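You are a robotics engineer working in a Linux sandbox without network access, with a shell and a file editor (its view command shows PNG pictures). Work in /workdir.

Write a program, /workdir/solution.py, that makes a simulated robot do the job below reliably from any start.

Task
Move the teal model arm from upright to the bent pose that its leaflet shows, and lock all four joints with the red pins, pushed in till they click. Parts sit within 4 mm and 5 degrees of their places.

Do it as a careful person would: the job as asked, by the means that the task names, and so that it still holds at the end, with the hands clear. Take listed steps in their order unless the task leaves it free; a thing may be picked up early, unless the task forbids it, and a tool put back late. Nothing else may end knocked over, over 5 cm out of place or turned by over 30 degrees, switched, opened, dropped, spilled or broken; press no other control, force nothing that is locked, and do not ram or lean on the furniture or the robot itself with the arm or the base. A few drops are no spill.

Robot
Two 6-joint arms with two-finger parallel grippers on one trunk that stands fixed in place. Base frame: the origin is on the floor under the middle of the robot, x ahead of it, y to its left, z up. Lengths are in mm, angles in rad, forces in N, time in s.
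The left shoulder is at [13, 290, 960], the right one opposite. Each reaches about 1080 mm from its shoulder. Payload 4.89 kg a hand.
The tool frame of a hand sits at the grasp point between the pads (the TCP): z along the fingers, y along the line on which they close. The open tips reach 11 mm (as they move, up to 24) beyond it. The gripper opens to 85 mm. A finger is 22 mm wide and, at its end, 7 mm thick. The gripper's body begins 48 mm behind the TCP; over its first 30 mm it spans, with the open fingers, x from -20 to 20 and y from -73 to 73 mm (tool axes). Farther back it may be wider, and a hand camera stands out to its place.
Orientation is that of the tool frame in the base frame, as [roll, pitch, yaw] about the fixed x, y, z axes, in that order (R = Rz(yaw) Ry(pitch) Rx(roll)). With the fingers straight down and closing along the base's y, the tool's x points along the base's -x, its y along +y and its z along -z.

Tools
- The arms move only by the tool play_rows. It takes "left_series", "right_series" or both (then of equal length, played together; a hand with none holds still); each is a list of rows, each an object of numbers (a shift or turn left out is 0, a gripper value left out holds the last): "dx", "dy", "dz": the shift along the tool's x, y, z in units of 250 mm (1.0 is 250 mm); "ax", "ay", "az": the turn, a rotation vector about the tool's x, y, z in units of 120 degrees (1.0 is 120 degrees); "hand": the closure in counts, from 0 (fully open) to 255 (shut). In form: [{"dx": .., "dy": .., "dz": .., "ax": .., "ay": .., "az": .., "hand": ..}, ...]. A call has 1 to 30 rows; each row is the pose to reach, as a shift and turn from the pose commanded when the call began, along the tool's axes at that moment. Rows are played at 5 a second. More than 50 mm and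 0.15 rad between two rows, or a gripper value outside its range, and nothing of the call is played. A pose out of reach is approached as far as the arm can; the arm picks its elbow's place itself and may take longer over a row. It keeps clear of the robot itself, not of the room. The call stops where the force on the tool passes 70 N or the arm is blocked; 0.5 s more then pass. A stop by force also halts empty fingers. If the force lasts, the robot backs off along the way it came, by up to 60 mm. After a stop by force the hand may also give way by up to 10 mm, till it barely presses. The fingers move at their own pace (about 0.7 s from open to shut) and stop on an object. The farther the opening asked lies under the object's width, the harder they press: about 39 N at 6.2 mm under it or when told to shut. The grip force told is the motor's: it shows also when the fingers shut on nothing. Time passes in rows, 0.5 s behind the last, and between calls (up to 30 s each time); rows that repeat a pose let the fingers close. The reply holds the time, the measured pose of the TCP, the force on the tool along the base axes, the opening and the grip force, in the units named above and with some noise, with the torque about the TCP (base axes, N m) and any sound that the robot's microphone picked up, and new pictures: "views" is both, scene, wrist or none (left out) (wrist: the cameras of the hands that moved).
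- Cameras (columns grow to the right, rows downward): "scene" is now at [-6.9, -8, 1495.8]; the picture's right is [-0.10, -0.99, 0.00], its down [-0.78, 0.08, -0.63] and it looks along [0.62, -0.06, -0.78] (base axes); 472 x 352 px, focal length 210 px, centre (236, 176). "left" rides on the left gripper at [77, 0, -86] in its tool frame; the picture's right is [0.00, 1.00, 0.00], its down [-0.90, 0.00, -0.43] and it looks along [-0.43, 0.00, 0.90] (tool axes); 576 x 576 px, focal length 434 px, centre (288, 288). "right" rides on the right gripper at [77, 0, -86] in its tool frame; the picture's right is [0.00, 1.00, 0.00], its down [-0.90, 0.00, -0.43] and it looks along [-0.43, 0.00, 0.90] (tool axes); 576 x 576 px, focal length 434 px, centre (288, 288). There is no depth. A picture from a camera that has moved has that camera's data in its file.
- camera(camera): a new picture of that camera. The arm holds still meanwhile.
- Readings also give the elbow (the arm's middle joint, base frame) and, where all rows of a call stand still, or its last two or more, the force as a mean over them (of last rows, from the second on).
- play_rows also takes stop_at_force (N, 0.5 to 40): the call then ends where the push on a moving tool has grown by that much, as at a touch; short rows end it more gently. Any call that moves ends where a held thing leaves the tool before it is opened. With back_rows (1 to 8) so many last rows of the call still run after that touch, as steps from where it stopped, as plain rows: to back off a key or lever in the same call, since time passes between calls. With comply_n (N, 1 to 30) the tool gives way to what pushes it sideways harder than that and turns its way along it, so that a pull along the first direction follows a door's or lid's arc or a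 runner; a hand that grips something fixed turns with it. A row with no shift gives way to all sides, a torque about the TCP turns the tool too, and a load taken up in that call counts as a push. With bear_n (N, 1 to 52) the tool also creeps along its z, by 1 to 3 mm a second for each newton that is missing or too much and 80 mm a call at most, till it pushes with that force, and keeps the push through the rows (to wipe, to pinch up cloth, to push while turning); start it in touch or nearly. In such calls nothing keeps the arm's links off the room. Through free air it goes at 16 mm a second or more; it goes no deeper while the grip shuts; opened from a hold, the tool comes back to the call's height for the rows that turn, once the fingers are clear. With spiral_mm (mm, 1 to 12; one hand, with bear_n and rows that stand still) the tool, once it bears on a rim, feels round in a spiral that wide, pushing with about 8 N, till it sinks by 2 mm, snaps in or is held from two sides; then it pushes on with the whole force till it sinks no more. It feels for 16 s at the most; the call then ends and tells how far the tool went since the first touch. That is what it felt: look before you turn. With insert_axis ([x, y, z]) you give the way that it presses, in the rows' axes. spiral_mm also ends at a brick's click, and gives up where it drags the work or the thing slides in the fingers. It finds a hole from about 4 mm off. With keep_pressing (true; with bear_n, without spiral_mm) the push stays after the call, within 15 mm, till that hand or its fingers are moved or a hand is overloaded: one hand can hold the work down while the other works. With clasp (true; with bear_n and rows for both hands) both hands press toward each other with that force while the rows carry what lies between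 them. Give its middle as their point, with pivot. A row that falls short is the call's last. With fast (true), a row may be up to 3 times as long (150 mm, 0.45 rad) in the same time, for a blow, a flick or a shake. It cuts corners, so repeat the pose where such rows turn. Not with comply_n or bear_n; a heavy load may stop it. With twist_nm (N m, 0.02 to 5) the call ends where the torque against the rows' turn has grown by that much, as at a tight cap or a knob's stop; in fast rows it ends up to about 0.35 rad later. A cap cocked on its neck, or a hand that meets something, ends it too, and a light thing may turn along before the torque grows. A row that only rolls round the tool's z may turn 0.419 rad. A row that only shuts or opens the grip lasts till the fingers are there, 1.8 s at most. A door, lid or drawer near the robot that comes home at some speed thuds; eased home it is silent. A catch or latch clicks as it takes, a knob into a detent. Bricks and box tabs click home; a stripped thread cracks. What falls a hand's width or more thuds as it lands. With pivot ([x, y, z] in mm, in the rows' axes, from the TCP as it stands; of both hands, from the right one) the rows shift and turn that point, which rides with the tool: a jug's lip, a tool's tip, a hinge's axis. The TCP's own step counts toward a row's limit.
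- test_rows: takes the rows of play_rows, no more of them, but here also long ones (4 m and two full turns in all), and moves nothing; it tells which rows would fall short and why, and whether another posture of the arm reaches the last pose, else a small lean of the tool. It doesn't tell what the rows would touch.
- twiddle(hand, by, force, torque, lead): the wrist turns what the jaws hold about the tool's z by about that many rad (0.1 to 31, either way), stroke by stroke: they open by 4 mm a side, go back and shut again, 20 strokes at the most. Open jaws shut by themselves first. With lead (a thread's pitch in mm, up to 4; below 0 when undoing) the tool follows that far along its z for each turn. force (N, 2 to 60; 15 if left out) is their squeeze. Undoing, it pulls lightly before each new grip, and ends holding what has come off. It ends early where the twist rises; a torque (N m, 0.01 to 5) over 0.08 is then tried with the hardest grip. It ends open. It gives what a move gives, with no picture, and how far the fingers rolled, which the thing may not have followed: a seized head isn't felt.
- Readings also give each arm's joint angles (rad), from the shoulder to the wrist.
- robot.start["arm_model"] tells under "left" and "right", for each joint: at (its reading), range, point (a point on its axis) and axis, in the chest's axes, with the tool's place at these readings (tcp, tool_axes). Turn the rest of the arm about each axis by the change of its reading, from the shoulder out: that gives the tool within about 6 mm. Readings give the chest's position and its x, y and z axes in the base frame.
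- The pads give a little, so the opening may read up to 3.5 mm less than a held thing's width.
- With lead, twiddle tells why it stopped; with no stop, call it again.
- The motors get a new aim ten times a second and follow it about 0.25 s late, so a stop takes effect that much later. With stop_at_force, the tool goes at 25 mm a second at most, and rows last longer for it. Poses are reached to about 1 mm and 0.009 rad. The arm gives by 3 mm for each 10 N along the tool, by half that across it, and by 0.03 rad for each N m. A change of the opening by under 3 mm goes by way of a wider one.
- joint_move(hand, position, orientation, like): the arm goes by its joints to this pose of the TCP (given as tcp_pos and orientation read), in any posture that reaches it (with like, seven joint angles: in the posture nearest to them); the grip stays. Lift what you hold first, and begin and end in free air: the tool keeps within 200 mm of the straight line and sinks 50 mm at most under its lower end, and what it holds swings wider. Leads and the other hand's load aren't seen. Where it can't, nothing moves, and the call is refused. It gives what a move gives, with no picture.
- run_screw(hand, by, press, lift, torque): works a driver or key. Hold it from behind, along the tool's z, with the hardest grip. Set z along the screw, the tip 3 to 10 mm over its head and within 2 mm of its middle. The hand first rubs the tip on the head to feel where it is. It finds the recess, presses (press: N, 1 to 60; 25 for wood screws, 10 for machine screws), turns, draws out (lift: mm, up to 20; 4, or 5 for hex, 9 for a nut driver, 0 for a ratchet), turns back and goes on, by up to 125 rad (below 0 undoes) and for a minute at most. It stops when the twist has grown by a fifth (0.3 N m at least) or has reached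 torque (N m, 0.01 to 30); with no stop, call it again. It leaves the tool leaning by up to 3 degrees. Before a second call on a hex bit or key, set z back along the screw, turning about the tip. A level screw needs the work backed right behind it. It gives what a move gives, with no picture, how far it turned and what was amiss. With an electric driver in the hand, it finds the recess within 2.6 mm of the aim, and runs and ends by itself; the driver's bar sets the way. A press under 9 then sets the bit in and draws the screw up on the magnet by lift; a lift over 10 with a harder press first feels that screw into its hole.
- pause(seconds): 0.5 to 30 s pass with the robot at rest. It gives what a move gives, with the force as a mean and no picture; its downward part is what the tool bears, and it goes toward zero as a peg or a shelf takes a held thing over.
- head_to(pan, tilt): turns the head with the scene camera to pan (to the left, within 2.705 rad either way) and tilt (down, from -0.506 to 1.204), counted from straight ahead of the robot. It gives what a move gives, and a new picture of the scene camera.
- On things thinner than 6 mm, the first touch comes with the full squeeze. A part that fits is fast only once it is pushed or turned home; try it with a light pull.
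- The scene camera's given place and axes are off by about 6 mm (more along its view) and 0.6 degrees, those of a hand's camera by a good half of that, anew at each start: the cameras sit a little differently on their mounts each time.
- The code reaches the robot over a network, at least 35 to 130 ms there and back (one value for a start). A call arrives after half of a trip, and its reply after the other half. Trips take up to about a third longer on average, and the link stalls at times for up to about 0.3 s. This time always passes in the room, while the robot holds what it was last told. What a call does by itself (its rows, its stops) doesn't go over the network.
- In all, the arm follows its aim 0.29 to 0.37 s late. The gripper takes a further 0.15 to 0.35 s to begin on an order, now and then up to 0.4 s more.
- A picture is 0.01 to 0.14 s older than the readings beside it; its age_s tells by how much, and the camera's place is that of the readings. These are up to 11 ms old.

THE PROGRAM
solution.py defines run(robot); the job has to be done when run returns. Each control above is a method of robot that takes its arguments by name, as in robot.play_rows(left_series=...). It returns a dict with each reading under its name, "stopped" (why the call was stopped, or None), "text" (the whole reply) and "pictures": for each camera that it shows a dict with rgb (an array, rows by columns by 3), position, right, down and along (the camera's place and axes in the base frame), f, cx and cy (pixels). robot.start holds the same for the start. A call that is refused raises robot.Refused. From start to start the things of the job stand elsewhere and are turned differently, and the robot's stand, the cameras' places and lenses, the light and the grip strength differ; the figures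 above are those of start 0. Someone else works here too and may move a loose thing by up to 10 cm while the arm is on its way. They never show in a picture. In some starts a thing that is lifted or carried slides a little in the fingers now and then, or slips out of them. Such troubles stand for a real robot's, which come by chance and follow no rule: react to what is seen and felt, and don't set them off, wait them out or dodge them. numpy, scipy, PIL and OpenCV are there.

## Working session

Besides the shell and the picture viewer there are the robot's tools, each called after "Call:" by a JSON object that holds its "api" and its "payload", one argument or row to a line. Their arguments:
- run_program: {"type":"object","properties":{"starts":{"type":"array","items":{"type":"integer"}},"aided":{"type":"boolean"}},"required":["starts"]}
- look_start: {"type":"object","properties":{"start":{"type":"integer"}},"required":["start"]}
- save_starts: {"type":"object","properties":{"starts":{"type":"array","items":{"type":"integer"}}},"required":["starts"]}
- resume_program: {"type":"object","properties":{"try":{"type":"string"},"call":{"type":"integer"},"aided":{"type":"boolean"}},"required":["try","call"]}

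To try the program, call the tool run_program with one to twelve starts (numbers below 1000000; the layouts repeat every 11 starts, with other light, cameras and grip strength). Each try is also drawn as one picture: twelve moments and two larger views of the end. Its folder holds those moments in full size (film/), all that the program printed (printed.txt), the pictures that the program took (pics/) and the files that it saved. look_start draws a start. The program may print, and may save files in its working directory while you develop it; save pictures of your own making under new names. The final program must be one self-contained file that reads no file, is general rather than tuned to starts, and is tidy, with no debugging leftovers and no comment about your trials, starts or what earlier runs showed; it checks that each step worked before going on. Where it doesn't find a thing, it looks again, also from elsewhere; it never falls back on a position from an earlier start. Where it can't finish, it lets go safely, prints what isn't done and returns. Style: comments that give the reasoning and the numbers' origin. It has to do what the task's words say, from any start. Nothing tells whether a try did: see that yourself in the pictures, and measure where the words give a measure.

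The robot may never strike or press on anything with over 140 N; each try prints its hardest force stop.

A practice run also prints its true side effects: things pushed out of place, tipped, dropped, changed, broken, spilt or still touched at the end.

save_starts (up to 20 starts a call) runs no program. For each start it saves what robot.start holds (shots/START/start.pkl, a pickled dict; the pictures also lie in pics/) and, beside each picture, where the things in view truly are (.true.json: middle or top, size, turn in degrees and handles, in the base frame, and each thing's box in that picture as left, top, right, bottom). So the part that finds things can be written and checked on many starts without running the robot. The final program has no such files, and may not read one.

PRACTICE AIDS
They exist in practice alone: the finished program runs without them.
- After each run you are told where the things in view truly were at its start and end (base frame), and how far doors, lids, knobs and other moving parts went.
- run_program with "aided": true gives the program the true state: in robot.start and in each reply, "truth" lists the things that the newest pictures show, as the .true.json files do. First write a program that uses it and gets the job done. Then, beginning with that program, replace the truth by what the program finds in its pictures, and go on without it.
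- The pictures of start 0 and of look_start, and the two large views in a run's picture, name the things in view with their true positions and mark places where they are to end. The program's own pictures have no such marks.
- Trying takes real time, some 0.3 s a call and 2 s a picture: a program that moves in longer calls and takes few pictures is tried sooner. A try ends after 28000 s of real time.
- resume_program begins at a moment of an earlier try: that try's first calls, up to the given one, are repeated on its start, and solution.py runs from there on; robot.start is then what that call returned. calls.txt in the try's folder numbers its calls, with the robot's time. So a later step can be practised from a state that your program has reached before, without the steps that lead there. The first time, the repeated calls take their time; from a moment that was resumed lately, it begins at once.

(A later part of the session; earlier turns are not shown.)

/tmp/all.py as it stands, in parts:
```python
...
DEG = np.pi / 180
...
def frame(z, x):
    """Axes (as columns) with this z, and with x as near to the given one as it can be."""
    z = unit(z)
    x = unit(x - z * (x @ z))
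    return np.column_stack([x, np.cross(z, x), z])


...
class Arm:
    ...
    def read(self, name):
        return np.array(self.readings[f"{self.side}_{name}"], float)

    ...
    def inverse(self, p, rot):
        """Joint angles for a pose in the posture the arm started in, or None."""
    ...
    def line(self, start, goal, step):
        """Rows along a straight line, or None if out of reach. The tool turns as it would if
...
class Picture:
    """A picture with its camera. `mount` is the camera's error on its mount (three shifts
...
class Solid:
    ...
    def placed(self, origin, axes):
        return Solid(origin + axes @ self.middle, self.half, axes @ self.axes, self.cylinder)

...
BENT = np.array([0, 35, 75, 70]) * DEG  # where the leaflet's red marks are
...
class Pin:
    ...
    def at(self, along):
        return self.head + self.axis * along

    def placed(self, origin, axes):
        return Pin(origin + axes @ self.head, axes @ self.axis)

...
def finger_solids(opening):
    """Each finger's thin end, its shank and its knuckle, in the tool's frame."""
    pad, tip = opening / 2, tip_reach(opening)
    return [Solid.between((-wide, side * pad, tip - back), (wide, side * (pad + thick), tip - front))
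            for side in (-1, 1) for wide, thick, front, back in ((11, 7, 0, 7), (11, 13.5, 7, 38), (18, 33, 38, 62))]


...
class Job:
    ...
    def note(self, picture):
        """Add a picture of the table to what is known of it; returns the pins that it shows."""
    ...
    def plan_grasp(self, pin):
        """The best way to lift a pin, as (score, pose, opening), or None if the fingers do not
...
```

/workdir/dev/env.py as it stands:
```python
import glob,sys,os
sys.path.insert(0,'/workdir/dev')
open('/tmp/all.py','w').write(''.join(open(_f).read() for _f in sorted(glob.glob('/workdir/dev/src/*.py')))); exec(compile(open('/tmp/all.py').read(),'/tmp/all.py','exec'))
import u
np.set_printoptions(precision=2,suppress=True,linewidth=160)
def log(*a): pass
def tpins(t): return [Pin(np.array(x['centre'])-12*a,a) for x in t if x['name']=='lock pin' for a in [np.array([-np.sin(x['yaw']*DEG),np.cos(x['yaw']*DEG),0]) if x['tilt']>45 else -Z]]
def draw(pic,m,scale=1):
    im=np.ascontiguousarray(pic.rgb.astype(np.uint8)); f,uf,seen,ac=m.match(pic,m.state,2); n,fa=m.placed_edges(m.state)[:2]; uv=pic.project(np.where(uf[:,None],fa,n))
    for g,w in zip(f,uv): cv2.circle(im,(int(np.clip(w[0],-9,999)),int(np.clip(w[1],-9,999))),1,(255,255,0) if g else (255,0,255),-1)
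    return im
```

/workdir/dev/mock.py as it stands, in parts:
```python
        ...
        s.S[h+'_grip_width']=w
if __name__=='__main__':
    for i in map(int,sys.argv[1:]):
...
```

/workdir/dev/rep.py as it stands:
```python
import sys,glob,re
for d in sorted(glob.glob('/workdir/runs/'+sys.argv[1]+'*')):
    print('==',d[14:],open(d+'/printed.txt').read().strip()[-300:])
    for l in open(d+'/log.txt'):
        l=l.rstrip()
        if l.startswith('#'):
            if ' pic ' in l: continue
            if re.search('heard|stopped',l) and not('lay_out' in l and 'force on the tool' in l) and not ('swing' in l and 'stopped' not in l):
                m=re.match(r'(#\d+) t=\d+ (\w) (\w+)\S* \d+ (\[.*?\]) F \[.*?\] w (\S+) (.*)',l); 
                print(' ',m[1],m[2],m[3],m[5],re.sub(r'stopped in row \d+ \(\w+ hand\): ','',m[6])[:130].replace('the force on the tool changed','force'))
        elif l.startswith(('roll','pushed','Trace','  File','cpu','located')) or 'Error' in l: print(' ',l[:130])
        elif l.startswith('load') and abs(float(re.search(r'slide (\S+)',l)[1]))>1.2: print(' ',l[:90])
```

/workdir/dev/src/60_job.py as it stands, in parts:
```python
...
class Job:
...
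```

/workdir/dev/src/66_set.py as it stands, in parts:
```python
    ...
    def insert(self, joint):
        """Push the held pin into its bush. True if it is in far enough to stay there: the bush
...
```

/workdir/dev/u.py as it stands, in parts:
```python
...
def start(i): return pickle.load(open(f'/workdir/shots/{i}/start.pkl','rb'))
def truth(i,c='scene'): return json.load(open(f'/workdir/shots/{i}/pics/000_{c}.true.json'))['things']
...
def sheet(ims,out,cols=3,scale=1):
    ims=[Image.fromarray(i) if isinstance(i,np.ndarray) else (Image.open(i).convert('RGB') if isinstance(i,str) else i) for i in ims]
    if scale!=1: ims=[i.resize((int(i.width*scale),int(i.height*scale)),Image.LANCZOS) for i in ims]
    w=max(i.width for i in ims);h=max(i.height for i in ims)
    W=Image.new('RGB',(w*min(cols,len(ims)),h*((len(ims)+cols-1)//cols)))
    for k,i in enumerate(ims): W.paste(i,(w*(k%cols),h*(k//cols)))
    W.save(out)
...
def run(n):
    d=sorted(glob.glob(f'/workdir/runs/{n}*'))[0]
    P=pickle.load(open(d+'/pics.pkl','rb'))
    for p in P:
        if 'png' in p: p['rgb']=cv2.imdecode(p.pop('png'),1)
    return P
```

Call:
{"api": "run_program", "payload": {
  "starts": [1,2,3,4,5],
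  "aided": true
}}

```text
start 1: the program ran to its end; ended at 544 s after 250 calls; force stops 0; side effects: none; picture: runs/014_start1/film.png
truly, at the start (base frame, mm): lock pin middle [592.0, -123.0, 729.0], turned 109.0 degrees; lock pin middle [522.0, -184.0, 729.0], turned -7.0 degrees; lock pin middle [646.0, -256.0, 729.0], turned 37.0 degrees; lock pin middle [582.0, -279.0, 729.0], turned -56.0 degrees; model arm hand middle [648.0, -12.0, 1010.0], turned to -0.0 degrees (shut -15.0, open 90.0); model arm forearm middle [656.0, -4.0, 952.0], turned to -0.0 degrees (shut -15.0, open 95.0); model arm upper link middle [664.0, 3.0, 869.0], turned to -0.0 degrees (shut -15.0, open 55.0); model arm turntable middle [664.0, 4.0, 779.0], turned to 45.0 degrees (shut -20.0, open 65.0); backup battery middle [585.0, 275.0, 748.0], turned -87.0 degrees; fuse packet middle [490.0, 270.0, 748.0], turned -95.0 degrees; pin holder middle [645.0, -170.0, 734.0], turned -90.0 degrees; servo motor middle [397.0, 275.0, 749.0], turned -84.0 degrees; brown mailer right inner wall middle [446.0, 366.0, 741.0], turned to 0.0 degrees (shut 90.0, open 0.0)
truly, at the end (base frame, mm): lock pin middle [637.0, 122.0, 826.0], turned -90.0 degrees; lock pin middle [646.0, 67.0, 870.0], turned -90.0 degrees; lock pin middle [621.0, -36.0, 774.0], turned 134.0 degrees; lock pin middle [656.0, 9.0, 828.0], turned -90.0 degrees; model arm upper link middle [667.0, 30.0, 858.0], turned to 35.0 degrees (shut -15.0, open 55.0); model arm forearm middle [658.0, 99.0, 859.0], turned to 75.0 degrees (shut -15.0, open 95.0); model arm hand middle [646.0, 122.0, 816.0], turned to 69.9 degrees (shut -15.0, open 90.0); model arm turntable middle [668.0, -5.0, 779.0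], turned to -0.4 degrees (shut -20.0, open 65.0); fuse packet middle [490.0, 270.0, 748.0], turned -95.0 degrees; backup battery middle [585.0, 275.0, 748.0], turned -87.0 degrees; pin holder middle [645.0, -170.0, 734.0], turned -90.0 degrees; brown mailer right inner wall middle [446.0, 366.0, 741.0], turned to 0.0 degrees (shut 90.0, open 0.0); brown mailer right wall top middle [446.0, 400.0, 741.0], turned to 0.0 degrees (shut 90.0, open 0.0); servo motor middle [397.0, 275.0, 749.0], turned -84.0 degrees; brown mailer right outer wall middle [446.0, 435.0, 741.0], turned to -0.0 degrees (shut 90.0, open 0.0); brown mailer right back ear middle [534.0, 445.0, 741.0], turned to 0.0 degrees (shut 90.0, open 0.0)
truly, parts that move: model arm hand turns from -15 (shut) to 90 (open) degrees: -0 at the start, -0 to 70.4 on the way, 69.9 at the end; model arm forearm turns from -15 (shut) to 95 (open) degrees: -0 at the start, -0 to 75.3 on the way, 75 at the end; model arm upper link turns from -15 (shut) to 55 (open) degrees: -0 at the start, -0 to 35.2 on the way, 35 at the end; model arm turntable turns from -20 (shut) to 65 (open) degrees: 45 at the start, -1.3 to 45 on the way, -0.4 at the end; brown mailer right inner wall turns from 90 (shut) to 0 (open) degrees: 0 at the start, 0 to 0 on the way, 0 at the end; brown mailer right wall top turns from 90 (shut) to 0 (open) degrees: 0 at the start, 0 to 0 on the way, 0 at the end; brown mailer right back ear turns from 90 (shut) to 0 (open) degrees: 0 at the start, 0 to 0 on the way, 0 at the end; brown mailer right outer wall turns from 90 (shut) to 0 (open) degrees: -0 at the start, -0 to -0 on the way, -0 at the end
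Done: the model arm is bent and its four pins are home.

start 2: the program ran to its end; ended at 659 s after 316 calls; force stops 0; side effects: none; picture: runs/014_start2/film.png
truly, at the start (base frame, mm): lock pin middle [720.0, -110.0, 729.0], turned -99.0 degrees; lock pin middle [591.0, -286.0, 729.0], turned 123.0 degrees; lock pin middle [737.0, -258.0, 729.0], turned -109.0 degrees; lock pin middle [641.0, -230.0, 729.0], turned 78.0 degrees; model arm hand middle [648.0, -12.0, 1010.0], turned to -0.0 degrees (shut -15.0, open 90.0); model arm forearm middle [656.0, -4.0, 952.0], turned to -0.0 degrees (shut -15.0, open 95.0); model arm upper link middle [664.0, 3.0, 869.0], turned to -0.0 degrees (shut -15.0, open 55.0); model arm turntable middle [664.0, 4.0, 779.0], turned to 45.0 degrees (shut -20.0, open 65.0); backup battery middle [585.0, 275.0, 748.0], turned -87.0 degrees; fuse packet middle [490.0, 270.0, 748.0], turned -95.0 degrees; pin holder middle [645.0, -170.0, 734.0], turned -90.0 degrees; servo motor middle [397.0, 275.0, 749.0], turned -84.0 degrees; brown mailer right inner wall middle [446.0, 366.0, 741.0], turned to 0.0 degrees (shut 90.0, open 0.0)
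truly, at the end (base frame, mm): lock pin middle [646.0, 67.0, 870.0], turned -90.0 degrees; lock pin middle [656.0, 9.0, 828.0], turned -90.0 degrees; lock pin middle [621.0, -36.0, 774.0], turned 101.0 degrees; lock pin middle [637.0, 122.0, 826.0], turned -90.0 degrees; model arm upper link middle [667.0, 30.0, 858.0], turned to 35.2 degrees (shut -15.0, open 55.0); model arm forearm middle [657.0, 100.0, 858.0], turned to 75.0 degrees (shut -15.0, open 95.0); model arm hand middle [646.0, 122.0, 816.0], turned to 69.9 degrees (shut -15.0, open 90.0); model arm turntable middle [668.0, -5.0, 779.0], turned to -0.2 degrees (shut -20.0, open 65.0); fuse packet middle [490.0, 270.0, 748.0], turned -95.0 degrees; backup battery middle [585.0, 275.0, 748.0], turned -87.0 degrees; pin holder middle [645.0, -170.0, 734.0], turned -90.0 degrees; brown mailer right inner wall middle [446.0, 366.0, 741.0], turned to 0.0 degrees (shut 90.0, open 0.0); brown mailer right wall top middle [446.0, 400.0, 741.0], turned to 0.0 degrees (shut 90.0, open 0.0); servo motor middle [397.0, 275.0, 749.0], turned -84.0 degrees; brown mailer right outer wall middle [446.0, 435.0, 741.0], turned to -0.0 degrees (shut 90.0, open 0.0); brown mailer right back ear middle [534.0, 445.0, 741.0], turned to 0.0 degrees (shut 90.0, open 0.0)
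truly, parts that move: model arm hand turns from -15 (shut) to 90 (open) degrees: -0 at the start, -0 to 70.5 on the way, 69.9 at the end; model arm forearm turns from -15 (shut) to 95 (open) degrees: -0 at the start, -0 to 75.8 on the way, 75 at the end; model arm upper link turns from -15 (shut) to 55 (open) degrees: -0 at the start, -0 to 35.4 on the way, 35.2 at the end; model arm turntable turns from -20 (shut) to 65 (open) degrees: 45 at the start, -1.7 to 45 on the way, -0.2 at the end; brown mailer right inner wall turns from 90 (shut) to 0 (open) degrees: 0 at the start, 0 to 0 on the way, 0 at the end; brown mailer right wall top turns from 90 (shut) to 0 (open) degrees: 0 at the start, 0 to 0 on the way, 0 at the end; brown mailer right outer wall turns from 90 (shut) to 0 (open) degrees: -0 at the start, -0 to -0 on the way, -0 at the end; brown mailer right back ear turns from 90 (shut) to 0 (open) degrees: 0 at the start, 0 to 0 on the way, 0 at the end
Done: the model arm is bent and its four pins are home.

start 3: the program ran to its end; ended at 658 s after 300 calls; force stops 0; side effects: none; picture: runs/014_start3/film.png
truly, at the start (base frame, mm): lock pin middle [602.0, -121.0, 729.0], turned -80.0 degrees; lock pin middle [746.0, -230.0, 729.0], turned -13.0 degrees; lock pin middle [626.0, -259.0, 729.0], turned -87.0 degrees; model arm hand middle [648.0, -12.0, 1010.0], turned to -0.0 degrees (shut -15.0, open 90.0); model arm forearm middle [656.0, -4.0, 952.0], turned to -0.0 degrees (shut -15.0, open 95.0); model arm upper link middle [664.0, 3.0, 869.0], turned to -0.0 degrees (shut -15.0, open 55.0); model arm turntable middle [664.0, 4.0, 779.0], turned to 45.0 degrees (shut -20.0, open 65.0); backup battery middle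 [585.0, 275.0, 748.0], turned -87.0 degrees; fuse packet middle [490.0, 270.0, 748.0], turned -95.0 degrees; leaflet middle [883.0, -288.0, 853.0], turned -90.0 degrees; servo motor middle [397.0, 275.0, 749.0], turned -84.0 degrees; pin holder middle [645.0, -170.0, 734.0], turned -90.0 degrees; brown mailer right inner wall middle [446.0, 366.0, 741.0], turned to 0.0 degrees (shut 90.0, open 0.0); brown mailer right wall top middle [446.0, 400.0, 741.0], turned to 0.0 degrees (shut 90.0, open 0.0)
truly, at the end (base frame, mm): lock pin middle [636.0, 121.0, 826.0], turned 90.0 degrees; lock pin middle [646.0, 67.0, 870.0], turned -90.0 degrees; lock pin middle [621.0, -36.0, 774.0], turned 82.0 degrees; lock pin middle [656.0, 9.0, 828.0], turned -90.0 degrees; model arm upper link middle [667.0, 30.0, 858.0], turned to 35.1 degrees (shut -15.0, open 55.0); model arm forearm middle [657.0, 99.0, 858.0], turned to 75.3 degrees (shut -15.0, open 95.0); model arm hand middle [646.0, 121.0, 815.0], turned to 70.2 degrees (shut -15.0, open 90.0); model arm turntable middle [668.0, -5.0, 779.0], turned to -0.1 degrees (shut -20.0, open 65.0); fuse packet middle [490.0, 270.0, 748.0], turned -95.0 degrees; backup battery middle [585.0, 275.0, 748.0], turned -87.0 degrees; pin holder middle [645.0, -170.0, 734.0], turned -90.0 degrees; brown mailer right inner wall middle [446.0, 366.0, 741.0], turned to 0.0 degrees (shut 90.0, open 0.0); brown mailer right wall top middle [446.0, 400.0, 741.0], turned to 0.0 degrees (shut 90.0, open 0.0); servo motor middle [397.0, 275.0, 749.0], turned -84.0 degrees; brown mailer right outer wall middle [446.0, 435.0, 741.0], turned to -0.0 degrees (shut 90.0, open 0.0); brown mailer right back ear middle [534.0, 445.0, 741.0], turned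 to 0.0 degrees (shut 90.0, open 0.0)
truly, parts that move: model arm hand turns from -15 (shut) to 90 (open) degrees: -0 at the start, -0 to 70.3 on the way, 70.2 at the end; model arm forearm turns from -15 (shut) to 95 (open) degrees: -0 at the start, -0 to 75.4 on the way, 75.3 at the end; model arm upper link turns from -15 (shut) to 55 (open) degrees: -0 at the start, -0.1 to 35.2 on the way, 35.1 at the end; model arm turntable turns from -20 (shut) to 65 (open) degrees: 45 at the start, -1.6 to 45.2 on the way, -0.1 at the end; brown mailer right inner wall turns from 90 (shut) to 0 (open) degrees: 0 at the start, 0 to 0 on the way, 0 at the end; brown mailer right wall top turns from 90 (shut) to 0 (open) degrees: 0 at the start, 0 to 0 on the way, 0 at the end; brown mailer right back ear turns from 90 (shut) to 0 (open) degrees: 0 at the start, 0 to 0 on the way, 0 at the end; brown mailer right outer wall turns from 90 (shut) to 0 (open) degrees: -0 at the start, -0 to -0 on the way, -0 at the end
Done: the model arm is bent and its four pins are home.

start 4: the program ran to its end; ended at 551 s after 253 calls; force stops 0; side effects: none; picture: runs/014_start4/film.png
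truly, at the start (base frame, mm): lock pin middle [525.0, -114.0, 729.0], turned -153.0 degrees; lock pin middle [569.0, -246.0, 729.0], turned 59.0 degrees; lock pin middle [732.0, -114.0, 729.0], turned -106.0 degrees; lock pin middle [645.0, -253.0, 729.0], turned -143.0 degrees; model arm hand middle [648.0, -12.0, 1010.0], turned to -0.0 degrees (shut -15.0, open 90.0); model arm forearm middle [656.0, -4.0, 952.0], turned to -0.0 degrees (shut -15.0, open 95.0); model arm upper link middle [664.0, 3.0, 869.0], turned to -0.0 degrees (shut -15.0, open 55.0); model arm turntable middle [664.0, 4.0, 779.0], turned to 45.0 degrees (shut -20.0, open 65.0); leaflet middle [879.0, -275.0, 853.0], turned -90.0 degrees; backup battery middle [585.0, 275.0, 748.0], turned -87.0 degrees; fuse packet middle [490.0, 270.0, 748.0], turned -95.0 degrees; pin holder middle [645.0, -170.0, 734.0], turned -90.0 degrees; servo motor middle [397.0, 275.0, 749.0], turned -84.0 degrees; brown mailer right inner wall middle [446.0, 366.0, 741.0], turned to 0.0 degrees (shut 90.0, open 0.0); brown mailer right wall top middle [446.0, 400.0, 741.0], turned to 0.0 degrees (shut 90.0, open 0.0)
truly, at the end (base frame, mm): lock pin middle [646.0, 67.0, 870.0], turned -90.0 degrees; lock pin middle [656.0, 9.0, 828.0], turned -90.0 degrees; lock pin middle [636.0, 121.0, 826.0], turned -90.0 degrees; lock pin middle [621.0, -36.0, 774.0], turned 113.0 degrees; model arm upper link middle [667.0, 30.0, 858.0], turned to 35.1 degrees (shut -15.0, open 55.0); model arm forearm middle [657.0, 99.0, 858.0], turned to 75.1 degrees (shut -15.0, open 95.0); model arm hand middle [646.0, 121.0, 816.0], turned to 70.0 degrees (shut -15.0, open 90.0); model arm turntable middle [668.0, -5.0,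 779.0], turned to -0.2 degrees (shut -20.0, open 65.0); fuse packet middle [490.0, 270.0, 748.0], turned -95.0 degrees; backup battery middle [585.0, 275.0, 748.0], turned -87.0 degrees; pin holder middle [645.0, -170.0, 734.0], turned -90.0 degrees; brown mailer right inner wall middle [446.0, 366.0, 741.0], turned to 0.0 degrees (shut 90.0, open 0.0); brown mailer right wall top middle [446.0, 400.0, 741.0], turned to 0.0 degrees (shut 90.0, open 0.0); servo motor middle [397.0, 275.0, 749.0], turned -84.0 degrees; brown mailer right outer wall middle [446.0, 435.0, 741.0], turned to -0.0 degrees (shut 90.0, open 0.0); brown mailer right back ear middle [534.0, 445.0, 741.0], turned to 0.0 degrees (shut 90.0, open 0.0)
truly, parts that move: model arm hand turns from -15 (shut) to 90 (open) degrees: -0 at the start, -0 to 70.3 on the way, 70 at the end; model arm forearm turns from -15 (shut) to 95 (open) degrees: -0 at the start, -0 to 75.4 on the way, 75.1 at the end; model arm upper link turns from -15 (shut) to 55 (open) degrees: -0 at the start, -0.1 to 35.3 on the way, 35.1 at the end; model arm turntable turns from -20 (shut) to 65 (open) degrees: 45 at the start, -1.5 to 45.1 on the way, -0.2 at the end; brown mailer right inner wall turns from 90 (shut) to 0 (open) degrees: 0 at the start, 0 to 0 on the way, 0 at the end; brown mailer right wall top turns from 90 (shut) to 0 (open) degrees: 0 at the start, 0 to 0 on the way, 0 at the end; brown mailer right back ear turns from 90 (shut) to 0 (open) degrees: 0 at the start, 0 to 0 on the way, 0 at the end; brown mailer right outer wall turns from 90 (shut) to 0 (open) degrees: -0 at the start, -0 to -0 on the way, -0 at the end
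Done: the model arm is bent and its four pins are home.

start 5: the program ran to its end; ended at 641 s after 285 calls; force stops 0; side effects: none; picture: runs/014_start5/film.png
truly, at the start (base frame, mm): lock pin middle [654.0, -284.0, 729.0], turned 20.0 degrees; lock pin middle [757.0, -200.0, 729.0], turned 162.0 degrees; lock pin middle [518.0, -206.0, 729.0], turned -152.0 degrees; lock pin middle [596.0, -98.0, 729.0], turned -112.0 degrees; model arm hand middle [648.0, -12.0, 1010.0], turned to -0.0 degrees (shut -15.0, open 90.0); model arm forearm middle [656.0, -4.0, 952.0], turned to -0.0 degrees (shut -15.0, open 95.0); model arm upper link middle [664.0, 3.0, 869.0], turned to -0.0 degrees (shut -15.0, open 55.0); model arm turntable middle [664.0, 4.0, 779.0], turned to 45.0 degrees (shut -20.0, open 65.0); pin holder middle [645.0, -170.0, 734.0], turned -90.0 degrees; backup battery middle [585.0, 275.0, 748.0], turned -87.0 degrees; fuse packet middle [490.0, 270.0, 748.0], turned -95.0 degrees; servo motor middle [397.0, 275.0, 749.0], turned -84.0 degrees; leaflet middle [879.0, -275.0, 853.0], turned -90.0 degrees; brown mailer right inner wall middle [446.0, 366.0, 741.0], turned to 0.0 degrees (shut 90.0, open 0.0); brown mailer right wall top middle [446.0, 400.0, 741.0], turned to 0.0 degrees (shut 90.0, open 0.0); brown mailer right back ear middle [534.0, 445.0, 741.0], turned to 0.0 degrees (shut 90.0, open 0.0)
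truly, at the end (base frame, mm): lock pin middle [621.0, -36.0, 774.0], turned 42.0 degrees; lock pin middle [637.0, 122.0, 826.0], turned -89.0 degrees; lock pin middle [656.0, 9.0, 828.0], turned -90.0 degrees; lock pin middle [646.0, 67.0, 870.0], turned -90.0 degrees; model arm upper link middle [667.0, 30.0, 858.0], turned to 35.2 degrees (shut -15.0, open 55.0); model arm forearm middle [658.0, 99.0, 858.0], turned to 75.0 degrees (shut -15.0, open 95.0); model arm hand middle [646.0, 122.0, 816.0], turned to 69.9 degrees (shut -15.0, open 90.0); model arm turntable middle [668.0, -5.0, 779.0], turned to -0.3 degrees (shut -20.0, open 65.0); fuse packet middle [490.0, 270.0, 748.0], turned -95.0 degrees; backup battery middle [585.0, 275.0, 748.0], turned -87.0 degrees; pin holder middle [645.0, -170.0, 734.0], turned -90.0 degrees; brown mailer right inner wall middle [446.0, 366.0, 741.0], turned to 0.0 degrees (shut 90.0, open 0.0); brown mailer right wall top middle [446.0, 400.0, 741.0], turned to 0.0 degrees (shut 90.0, open 0.0); servo motor middle [397.0, 275.0, 749.0], turned -84.0 degrees; brown mailer right outer wall middle [446.0, 435.0, 741.0], turned to -0.0 degrees (shut 90.0, open 0.0); brown mailer right back ear middle [534.0, 445.0, 741.0], turned to 0.0 degrees (shut 90.0, open 0.0)
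truly, parts that move: model arm hand turns from -15 (shut) to 90 (open) degrees: -0 at the start, -0 to 70.4 on the way, 69.9 at the end; model arm forearm turns from -15 (shut) to 95 (open) degrees: -0 at the start, -0 to 75.4 on the way, 75 at the end; model arm upper link turns from -15 (shut) to 55 (open) degrees: -0 at the start, -0.2 to 35.3 on the way, 35.2 at the end; model arm turntable turns from -20 (shut) to 65 (open) degrees: 45 at the start, -1.4 to 45.1 on the way, -0.3 at the end; brown mailer right inner wall turns from 90 (shut) to 0 (open) degrees: 0 at the start, 0 to 0 on the way, 0 at the end; brown mailer right wall top turns from 90 (shut) to 0 (open) degrees: 0 at the start, 0 to 0 on the way, 0 at the end; brown mailer right back ear turns from 90 (shut) to 0 (open) degrees: 0 at the start, 0 to 0 on the way, 0 at the end; brown mailer right outer wall turns from 90 (shut) to 0 (open) degrees: -0 at the start, -0 to -0 on the way, -0 at the end
Done: the model arm is bent and its four pins are home.
```

```bash
cd /workdir/dev; python rep.py 014; grep -h inhand /workdir/runs/014*/log.txt | tr '\n' ' '; python - <<'EOF'
import sys; sys.path.insert(0,'/workdir/dev')
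import u
P=u.run('014_start3'); u.sheet([P[-2]['rgb'],P[-1]['rgb']],'/workdir/pics/a.png',2)
print([x for x in P[-1]['truth'] if x['name']=='lock pin'][0])
EOF
```

```text
== 014_start1 Done: the model arm is bent and its four pins are home.
  located [654.33, -4.81, 720.36] [0.03, 45.2, -0.05, 0.1, 0.08] [-1.86, -0.61, -3.47] [0.24, -0.02, 0.04] [35, 281, 254, 232, 67] [
  #71 r insert 17.5 the force on the tool change heard: snap
  #125 r insert 17.8 the force on the tool change heard: snap
  #188 r insert 18.2  heard: snap
  #245 r insert 18.0  heard: snap
  cpu 82.71
== 014_start2 Done: the model arm is bent and its four pins are home.
  located [655.25, -5.25, 719.69] [-0.15, 45.04, -0.1, 0.09, 0.18] [1.54, -1.39, -1.68] [0.22, -0.33, 0.37] [39, 281, 252, 228, 72] 
  #68 r insert 17.7  heard: snap
  load [-5.17, -0.0, 19.72] [0.64, 0.0, 0.77] slide -1.27 0.25 [0, 34, 46, 37, 0] [-0.04, 34
  #135 r insert 0.0 the held thing left the tool
  #179 r insert 17.6  heard: snap
  #251 r insert 17.8 the force on the tool change heard: snap
  #311 r insert 17.6  heard: snap
  cpu 71.1
== 014_start3 Done: the model arm is bent and its four pins are home.
  located [654.98, -5.59, 720.8] [-0.09, 45.14, -0.02, 0.03, 1.09] [0.33, -2.61, 3.2] [-0.09, 0.24, -0.28] [35, 271, 228, 200, 45] [
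  #75 r insert 18.3  heard: snap
  #119 r travel 0.0 the held thing left the tool heard: thud
  #155 r insert 17.9  heard: snap
  #217 r insert 17.5  heard: snap
  load [-5.28, -0.0, 20.24] [0.65, -0.0, 0.76] slide 1.57 0.25 [4, 13, 3, 19, 54] [-0.27, 35
  #295 r insert 17.7  heard: snap
  cpu 105.21
== 014_start4 Done: the model arm is bent and its four pins are home.
  located [654.4, -5.42, 719.96] [-0.11, 45.13, -0.14, 0.13, 0.39] [-0.8, -0.04, 2.79] [-0.14, -0.07, 0.21] [36, 279, 240, 214, 65] 
  #63 r insert 17.8  heard: snap
  #117 r insert 18.2  heard: snap
  #186 r insert 17.5 the force on the tool change heard: snap
  #248 r insert 17.7  heard: snap
  cpu 60.49
== 014_start5 Done: the model arm is bent and its four pins are home.
  located [654.64, -4.73, 720.33] [0.04, 45.0, -0.08, 0.08, 0.12] [-0.7, 3.09, -1.33] [0.02, -0.31, -0.03] [38, 295, 256, 235, 78] [
  #70 r insert 17.8 the force on the tool change heard: snap
  #125 r insert 17.6 the force on the tool change heard: snap
  #187 r insert 17.5  heard: snap
  roll [-0.96, 0.3, -0.0] -5 0
  roll [1.0, -0.05, 0.0] -2 0
  roll [1.0, -0.04, 0.0] -2 0
  roll [1.0, -0.05, 0.0] 2 0
  #280 r insert 17.4  heard: snap
  cpu 121.89
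inhand head [-4.77, -0.25, 20.42] inhand head [-4.95, -0.34, 18.86] inhand head [-4.69, 0.53, 19.83] inhand head [-4.94, -0.18, 19.02] inhand head [-5.37, -0.38, 19.7] inhand head [-7.35, -0.18, 21.39] inhand head [-4.96, 0.01, 18.88] inhand head [-4.35, 0.42, 18.79] inhand head [-4.52, -0.04, 19.06] inhand head [-6.4, -0.32, 19.16] inhand head [-5.39, 0.13, 18.96] inhand head [-5.83, 0.31, 19.31] inhand head [-5.58, -0.43, 20.41] inhand head [-4.71, 0.11, 19.08] inhand head [-5.11, 0.07, 19.99] inhand head [-4.52, 0.18, 21.51] inhand head [-4.97, 0.1, 19.8] inhand head [-5.42, 0.34, 20.47] inhand head [-5.7, 0.14, 20.02] inhand head [-5.41, -0.17, 19.32] inhand head [-5.81, 0.0, 20.71] {'name': 'lock pin', 'centre': [636.0, 121.0, 826.0], 'size': [18.0, 18.0, 48.0], 'yaw': 90.0, 'tilt': 90, 'foot_top_z': [815.0, 837.0]}
```

View /workdir/pics/a.png

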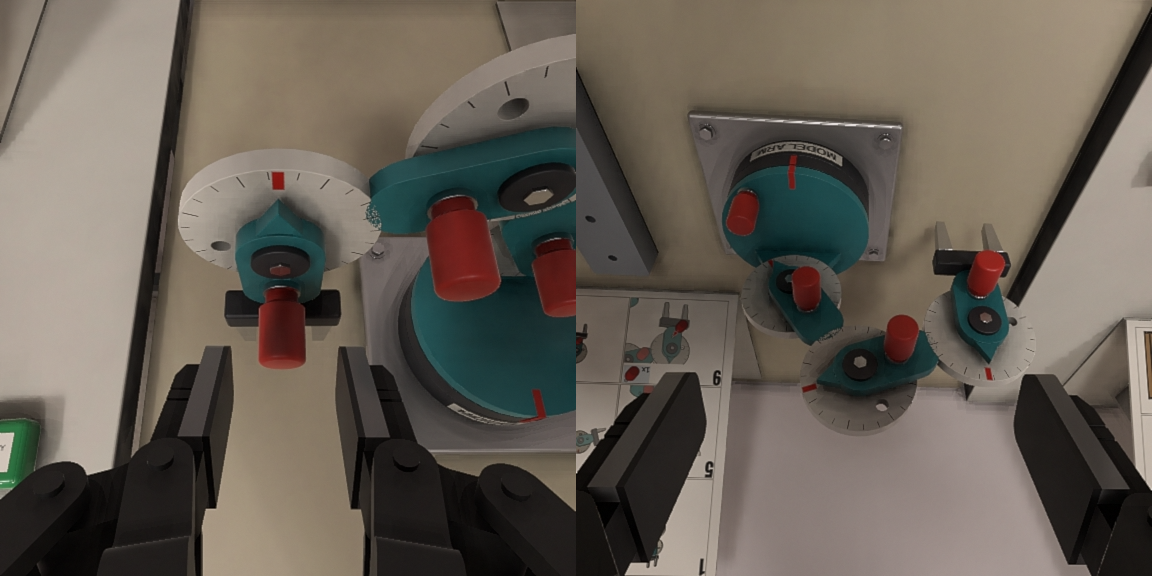

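```bash
cd /workdir/runs; grep -A14 '^#13[01] ' 014_start2/log.txt | awk '!s[$0]++' | cut -c1-210 | head -24; echo; grep -A9 '^#118 ' 014_start3/log.txt | cut -c1-200; grep -m3 -A1 'pic.*look_down' <(sed -n '/^#119 /,$p' 014_start3/log.txt) | cut -c1-220; echo; sed -n '/^roll/,$p' 014_start5/log.txt | grep -v 'travel<look' | cut -c1-190 | head -48
```

```text
#130 t=278 r settle<insert<lock 2 [608.3, 9.5, 844.7] F [0.0, 0.1, 0.0] w 17.4 
#131 t=279 r settle<insert<lock 2 [608.5, 9.6, 844.0] F [-0.8, -0.2, -0.3] w 17.4 
#132 t=280 r settle<insert<lock 2 [609.4, 8.1, 844.0] F [-0.9, -0.3, -0.5] w 17.4 
#133 t=281 r settle<insert<lock 2 [608.4, 8.3, 844.2] F [0.0, 0.6, -0.4] w 17.4 
#134 t=282 r settle<insert<lock 2 [609.5, 9.1, 842.8] F [0.3, 0.2, -0.4] w 17.4 
#135 t=286 r insert<lock<work 16 [636.5, 8.3, 844.9] F [-1.2, 0.5, -0.1] w 0.0 stopped in row 16 (right hand): the held thing left the tool
#136 t=288 r insert<lock<work 8 [601.5, 8.5, 843.4] F [0.4, 0.2, -1.1] w 0.0 
#137 t=295 r travel<look_at_model<watch 25 [539.0, -21.8, 916.2] F [0.4, -0.2, 1.3] w 85.3 
#138 pic 26 right look_at_model<watch<joint_error (720,-110,729 y-99 t90) (621,-36,774 y97 t0) (550,-74,729 y18 t90) u35.0 f0.1 h0.1 t-0.2
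measure 1 [-0.23, 34.93, 0.17, 5.43] [10, 59, 62, 63, 17] [655.19, -5.11, 719.85]
#139 t=297 l travel<park_left<bend 3 [470.3, 349.7, 1079.9] F [-0.3, 0.2, 0.0] w 25.8 
#140 t=302 r travel<look_down<survey 21 [558.0, -146.2, 897.6] F [-0.3, -0.4, 0.3] w 85.3 
#141 pic 27 right look_down<survey<choose_pin (720,-110,729 y-99 t90) (591,-286,729 y123 t90) (621,-36,774 y97 t0) (550,-74,729 y18 t90) u35.0 t-0.2 f0.1 h0.1
pins ([599.8, -280.3, 728.8], [-0.84, -0.54, 0.0], 0.98) ([708.6, -108.8, 728.9], [0.99, -0.15, -0.0], 1.07) ([555.8, -84.3, 728.8], [-0.5, 0.87, 0.0], 0.96)
#142 t=306 r travel<look_down<survey 5 [693.0, -176.4, 901.0] F [-0.7, -0.3, -0.3] w 85.3 
#143 pic 28 right look_down<survey<choose_pin (720,-110,729 y-99 t90) (591,-286,729 y123 t90) (621,-36,774 y97 t0) (550,-74,729 y18 t90) t-0.2 u35.0 f0.1 h0.1

#118 t=257 r pick<fetch_pin<lock 6 [758.9, -100.1, 800.9] F [0.8, 0.0, -0.7] w 17.9 
#119 t=261 r travel<lay_out<fetch_pin 26 [619.2, -52.2, 910.6] F [0.8, -1.0, -0.2] w 0.0 stopped in row 15 (right hand): the held thing left the tool heard: thud
#120 t=263 r travel<look_down<survey 6 [557.3, -146.4, 899.8] F [-0.1, -0.3, -0.7] w 85.0 
#121 pic 24 right look_down<survey<choose_pin (602,-121,729 y-80 t90) (684,-117,729 y-115 t90) (621,-36,774 y86 t0) (626,-259,729 y-87 t90) u34.9 t-0.0 f0.1 h0.0
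pins ([614.2, -260.3, 729.5], [1.0, 0.06, -0.0], 0.9) ([674.5, -112.8, 729.5], [0.9, -0.43, 0.0], 1.02) ([615.2, -119.6, 729.5], [-0.99, -0.16, -0.0], 0.76)
#122 t=267 r travel<look_down<survey 5 [686.2, -175.9, 901.9] F [0.0, 0.1, 0.1] w 85.0 
#123 pic 25 right look_down<survey<choose_pin (602,-121,729 y-80 t90) (684,-117,729 y-115 t90) (621,-36,774 y86 t0) (626,-259,729 y-87 t90) u34.9 t-0.0 f0.1 h0.0
pins ([615.3, -119.5, 729.5], [-0.99, -0.16, 0.0], 0.85) ([674.4, -112.5, 729.5], [0.9, -0.43, -0.0], 0.88) ([619.0, -258.8, 734.8], [-0.11, 0.16, 0.98], 0.7)
#124 t=285 r travel<look_down<look_closer 30 [617.2, -254.5, 806.6] F [0.6, 0.0, -0.1] w 85.0 
#125 t=288 r travel<look_down<look_closer 11 [595.5, -278.1, 778.7] F [0.4, 0.3, 0.0] w 85.0 
#121 pic 24 right look_down<survey<choose_pin (602,-121,729 y-80 t90) (684,-117,729 y-115 t90) (621,-36,774 y86 t0) (626,-259,729 y-87 t90) u34.9 t-0.0 f0.1 h0.0
pins ([614.2, -260.3, 729.5], [1.0, 0.06, -0.0], 0.9) ([674.5, -112.8, 729.5], [0.9, -0.43, 0.0], 1.02) ([615.2, -119.6, 729.5], [-0.99, -0.16, -0.0], 0.76)
--
#123 pic 25 right look_down<survey<choose_pin (602,-121,729 y-80 t90) (684,-117,729 y-115 t90) (621,-36,774 y86 t0) (626,-259,729 y-87 t90) u34.9 t-0.0 f0.1 h0.0
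pins ([615.3, -119.5, 729.5], [-0.99, -0.16, 0.0], 0.85) ([674.4, -112.5, 729.5], [0.9, -0.43, -0.0], 0.88) ([619.0, -258.8, 734.8], [-0.11, 0.16, 0.98], 0.7)
--
#126 pic 26 right look_down<look_closer<choose_pin (602,-121,729 y-80 t90) (621,-36,774 y86 t0) (626,-259,729 y-87 t90) t-0.0 h0.0 u34.9 f0.1
pins ([614.2, -259.9, 729.5], [1.0, 0.07, 0.0], 0.83)

roll [-0.96, 0.3, -0.0] -5 0
#216 t=478 r travel<roll_clear<fetch_pin 24 [755.7, -187.7, 812.8] F [-0.5, 0.6, 0.5] w 0.1 
#217 t=480 r roll_clear<fetch_pin<lock 3 [755.3, -188.4, 765.0] F [0.0, 0.3, 0.1] w 0.1 
#218 t=482 r settle<roll_clear<fetch_pin 2 [755.7, -186.7, 766.3] F [-0.1, 0.0, -0.2] w 0.1 
#219 t=484 r roll_clear<fetch_pin<lock 6 [756.0, -186.6, 755.5] F [-0.2, -0.3, -0.4] w 0.1 
#220 t=485 r roll_clear<fetch_pin<lock 5 [748.4, -184.9, 752.5] F [-0.1, -2.9, 4.0] w 0.1 
#221 t=487 r roll_clear<fetch_pin<lock 3 [748.2, -183.7, 800.4] F [0.2, -0.5, 0.3] w 0.1 
#223 pic 47 right look_down<look_closer<fetch_pin (749,-169,729 y177 t90) (646,67,870 y-90 t90) t-0.3 u35.2 f75.4 h70.3
pins ([858.0, -152.2, 731.9], [-0.31, -0.24, 0.92], 0.59) ([749.2, -156.7, 729.3], [-0.05, -1.0, -0.0], 0.71)
roll [1.0, -0.05, 0.0] -2 0
#224 t=502 r travel<roll_clear<fetch_pin 8 [751.5, -156.2, 812.7] F [0.0, -0.4, 0.4] w 0.0 
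#225 t=505 r roll_clear<fetch_pin<lock 3 [752.5, -157.3, 766.2] F [0.8, 0.6, -0.5] w 0.0 
#226 t=506 r settle<roll_clear<fetch_pin 2 [750.4, -156.8, 765.1] F [0.4, 0.1, -0.4] w 0.0 
#227 t=507 r settle<roll_clear<fetch_pin 2 [751.7, -157.1, 765.2] F [-0.1, 0.7, 0.5] w 0.0 
#228 t=509 r roll_clear<fetch_pin<lock 6 [752.1, -157.1, 761.5] F [-0.8, 0.2, 4.4] w 0.0 
#229 t=512 r roll_clear<fetch_pin<lock 8 [765.4, -157.5, 761.8] F [-1.4, -1.1, 4.2] w 0.0 
#230 t=513 r roll_clear<fetch_pin<lock 3 [766.2, -156.9, 808.8] F [0.3, 0.7, -0.8] w 0.0 
#232 pic 48 right look_down<look_closer<fetch_pin (753,-169,729 y177 t90) (646,67,870 y-90 t90) t-0.3 u35.2 f75.4 h70.3
pins ([753.2, -157.0, 729.3], [-0.04, -1.0, 0.0], 0.77)
roll [1.0, -0.04, 0.0] -2 0
#233 t=525 r travel<roll_clear<fetch_pin 8 [755.2, -158.2, 811.7] F [-0.2, 0.1, -0.3] w 0.1 
#234 t=528 r roll_clear<fetch_pin<lock 3 [755.4, -158.1, 765.8] F [0.4, 0.5, 1.0] w 0.1 
#235 t=529 r settle<roll_clear<fetch_pin 2 [755.6, -157.0, 765.8] F [0.6, -0.5, 0.7] w 0.1 
#236 t=531 r roll_clear<fetch_pin<lock 6 [756.3, -156.9, 761.7] F [-1.3, 0.2, 4.4] w 0.1 
#237 t=533 r roll_clear<fetch_pin<lock 8 [769.9, -157.8, 761.8] F [-1.3, 0.5, 6.5] w 0.1 
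#238 t=534 r roll_clear<fetch_pin<lock 3 [769.6, -157.8, 810.6] F [0.0, 1.1, 0.7] w 0.1 
#240 pic 49 right look_down<look_closer<fetch_pin (755,-169,729 y177 t90) (646,67,870 y-90 t90) t-0.3 u35.2 f75.4 h70.3
pins ([755.6, -157.0, 729.3], [-0.03, -1.0, 0.0], 0.75)
#242 pic 50 right look_down<survey<choose_pin (621,-36,774 y42 t0) (755,-169,729 y177 t90) (646,67,870 y-90 t90) u35.2 t-0.3 f75.4 h70.3
pins ([756.0, -157.0, 729.3], [-0.03, -1.0, -0.0], 0.97)
#244 pic 51 right look_down<survey<choose_pin (621,-36,774 y42 t0) (755,-169,729 y177 t90) (646,67,870 y-90 t90) t-0.3 u35.2 f75.4 h70.3
pins ([755.7, -156.9, 729.3], [-0.03, -1.0, -0.0], 0.73)
#246 pic 52 right look_down<look_closer<choose_pin (755,-169,729 y177 t90) (646,67,870 y-90 t90) t-0.3 u35.2 f75.4 h70.3
pins ([755.9, -157.1, 729.3], [-0.05, -1.0, 0.0], 0.75)
roll [1.0, -0.05, 0.0] 2 0
#247 t=562 r travel<roll_clear<fetch_pin 8 [753.3, -157.2, 813.6] F [0.9, -0.2, 0.4] w 0.4 
#248 t=565 r roll_clear<fetch_pin<lock 3 [753.6, -156.1, 766.3] F [0.7, 0.6, 0.0] w 0.4 
#249 t=566 r settle<roll_clear<fetch_pin 2 [754.3, -157.4, 765.7] F [-0.6, -0.6, -0.4] w 0.4 
#250 t=568 r roll_clear<fetch_pin<lock 6 [754.8, -157.5, 761.7] F [0.8, 0.0, 4.5] w 0.4 
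#251 t=571 r roll_clear<fetch_pin<lock 12 [776.4, -157.9, 761.7] F [-1.9, 1.4, 3.9] w 0.4 
#252 t=573 r roll_clear<fetch_pin<lock 3 [776.4, -158.0, 809.9] F [-0.3, -0.1, 0.5] w 0.4 
#254 pic 53 right look_down<look_closer<fetch_pin (765,-170,729 y176 t90) (646,67,870 y-90 t90) t-0.3 u35.2 f75.4 h70.3
pins ([765.7, -157.8, 729.3], [-0.04, -1.0, 0.0], 0.78)
#255 t=580 r travel<pick<fetch_pin 11 [766.2, -157.1, 795.8] F [-0.3, -0.3, -0.5] w 22.8 
#256 pic 54 right pick<fetch_pin<lock (765,-170,729 y176 t90) (646,67,870 y-90 t90) t-0.3 u35.2 f75.4 h70.3
pick [765.74, -157.8, 729.32] [765.44, -157.56, 729.19] [-0.04, -1.0, 0.0] 0.75 open 23 tool z [-0.0, -0.0, -1.0]
#257 t=581 r pick<fetch_pin<lock 2 [764.9, -157.8, 785.7] F [-0.5, 0.9, 1.0] w 22.8 
#258 t=583 r pick<fetch_pin<lock 2 [764.3, -156.4, 765.3] F [-1.4, -0.2, -0.3] w 22.8 
```

```bash
cd /workdir/dev; grep -B14 -m1 '^roll' ../runs/014_start5/log.txt | grep -v 'travel<' | cut -c1-200; python - <<'EOF'
import u
print([t for t in u.truth(5) if t['name'] in('pin holder','leaflet')])
EOF
cat > t9.py <<'EOF'
from env import *
def replay(run,idx,mount=None):
    import re
    P=u.run(run); st=u.start(0)
    class R: start=st
    J=Job(R); m=J.model; L=open(glob.glob(f'/workdir/runs/{run}*')[0]+'/log.txt').read(); v=[eval(x) for x in re.findall(r'\[.*?\]',re.search('located.*',L)[0])]
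    m.state[:3]=v[0]; m.state[3]=v[1][0]*DEG; m.state[8:11]=v[2]; m.state[11:14]=np.array(v[3])*DEG; J.located=True
    st['left_tcp_pos']=[470,350,1080]; J.left.readings['left_tcp_pos']=[470,350,1080]; J.left.readings['left_joint angles']=np.insert(J.left.inverse(np.array([470.,350,1080]),frame(-Z,-X)),2,0)
    pics=[]
    for i in idx:
        p=P[i]; tr={x['name'][10]:x.get('now') for x in p['truth'] or [] if 'model arm' in x['name']}
        pics.append(Picture(p,m.state[8:14],'right',[s.placed(*p['tcp']) for s in finger_solids(p['width'])]))
    return J,pics
def cmap(J):
    c=J.clutter[0]; im=np.where(c.gap<0,np.clip((c.top-J.model.table)*2+60,0,255),0).astype(np.uint8); im=np.dstack([im]*3)
    for p in J.loose:
        a,b=[((q[:2]-c.corner)/c.CELL)[::-1].round().astype(int) for q in (p.at(-12),p.at(36))]; cv2.line(im,tuple(map(int,a)),tuple(map(int,b)),(255,0,0),1); cv2.circle(im,tuple(map(int,((p.head[:2]-c.corner)/c.CELL)[::-1])),4,(255,0,0),1)
    return cv2.resize(np.ascontiguousarray(im[::-1,::-1][:,100:400]),None,fx=1.92,fy=1.92,interpolation=cv2.INTER_NEAREST)
if __name__=='__main__':
    J,pics=replay(sys.argv[1],list(map(int,sys.argv[3:]))); J.model.state[4:8]=BENT; J.model.pinned=list(range(int(sys.argv[2])))
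    for p in pics: print([(q.head.round(),q.axis.round(2),round(q.match,2)) for q in J.note(p)])
    for p in J.loose: print(p.head,(J.plan_grasp(p) or [None])[0])
    u.sheet([pics[-1].rgb.astype(np.uint8),cmap(J)],'/workdir/pics/a.png',2)
EOF
python t9.py 014_start5 3 44 45 46
```

```text
measure 3 [-0.36, 35.34, 75.17, 69.9] [10, 42, 50, 40, 54] [654.77, -4.77, 720.25]
#209 pic 43 right look_down<survey<choose_pin (621,-36,774 y42 t0) (757,-200,729 y162 t90) (646,67,870 y-90 t90) u35.2 t-0.3 f75.4 h70.3
pins ([759.4, -191.9, 729.3], [0.19, 0.98, 0.0], 0.71)
#211 pic 44 right look_down<survey<choose_pin (757,-200,729 y162 t90) (646,67,870 y-90 t90) t-0.3 u35.2 f75.4 h70.3
pins ([760.3, -188.2, 729.3], [-0.3, -0.95, 0.0], 0.87)
#213 pic 45 right look_down<look_closer<choose_pin (757,-200,729 y162 t90) (646,67,870 y-90 t90) t-0.3 u35.2 f75.4 h70.3
pins ([760.3, -188.6, 729.3], [-0.31, -0.95, -0.0], 0.81)
#215 pic 46 right look_down<look_closer<fetch_pin (757,-200,729 y162 t90) (646,67,870 y-90 t90) t-0.3 u35.2 f75.4 h70.3
pins ([857.0, -152.0, 731.0], [-0.34, -0.29, 0.9], 0.77) ([760.4, -188.3, 729.4], [-0.3, -0.96, 0.0], 0.8)
roll [-0.96, 0.3, -0.0] -5 0
[{'name': 'pin holder', 'centre': [645.0, -170.0, 734.0], 'size': [50.0, 180.0, 28.0], 'yaw': -90.0, 'tilt': 0, 'foot_top_z': [720.0, 748.0], 'box': [224, 157, 240, 185]}, {'name': 'leaflet', 'centre': [879.0, -275.0, 853.0], 'size': [420.0, 193.0, 265.0], 'yaw': -90.0, 'tilt': 0, 'foot_top_z': [720.0, 985.0], 'box': [200, 97, 273, 158]}]
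[(array([ 760., -188.,  729.]), array([-0.3 , -0.95,  0.  ]), np.float64(0.87))]
[(array([ 760., -189.,  729.]), array([-0.31, -0.95, -0.  ]), np.float64(0.81))]
[(array([ 857., -152.,  731.]), array([-0.34, -0.29,  0.9 ]), np.float64(0.76)), (array([ 760., -188.,  729.]), array([-0.3 , -0.96,  0.  ]), np.float64(0.8))]
[ 856.77 -151.95  731.23] None
[ 760.28 -188.25  729.45] None
```

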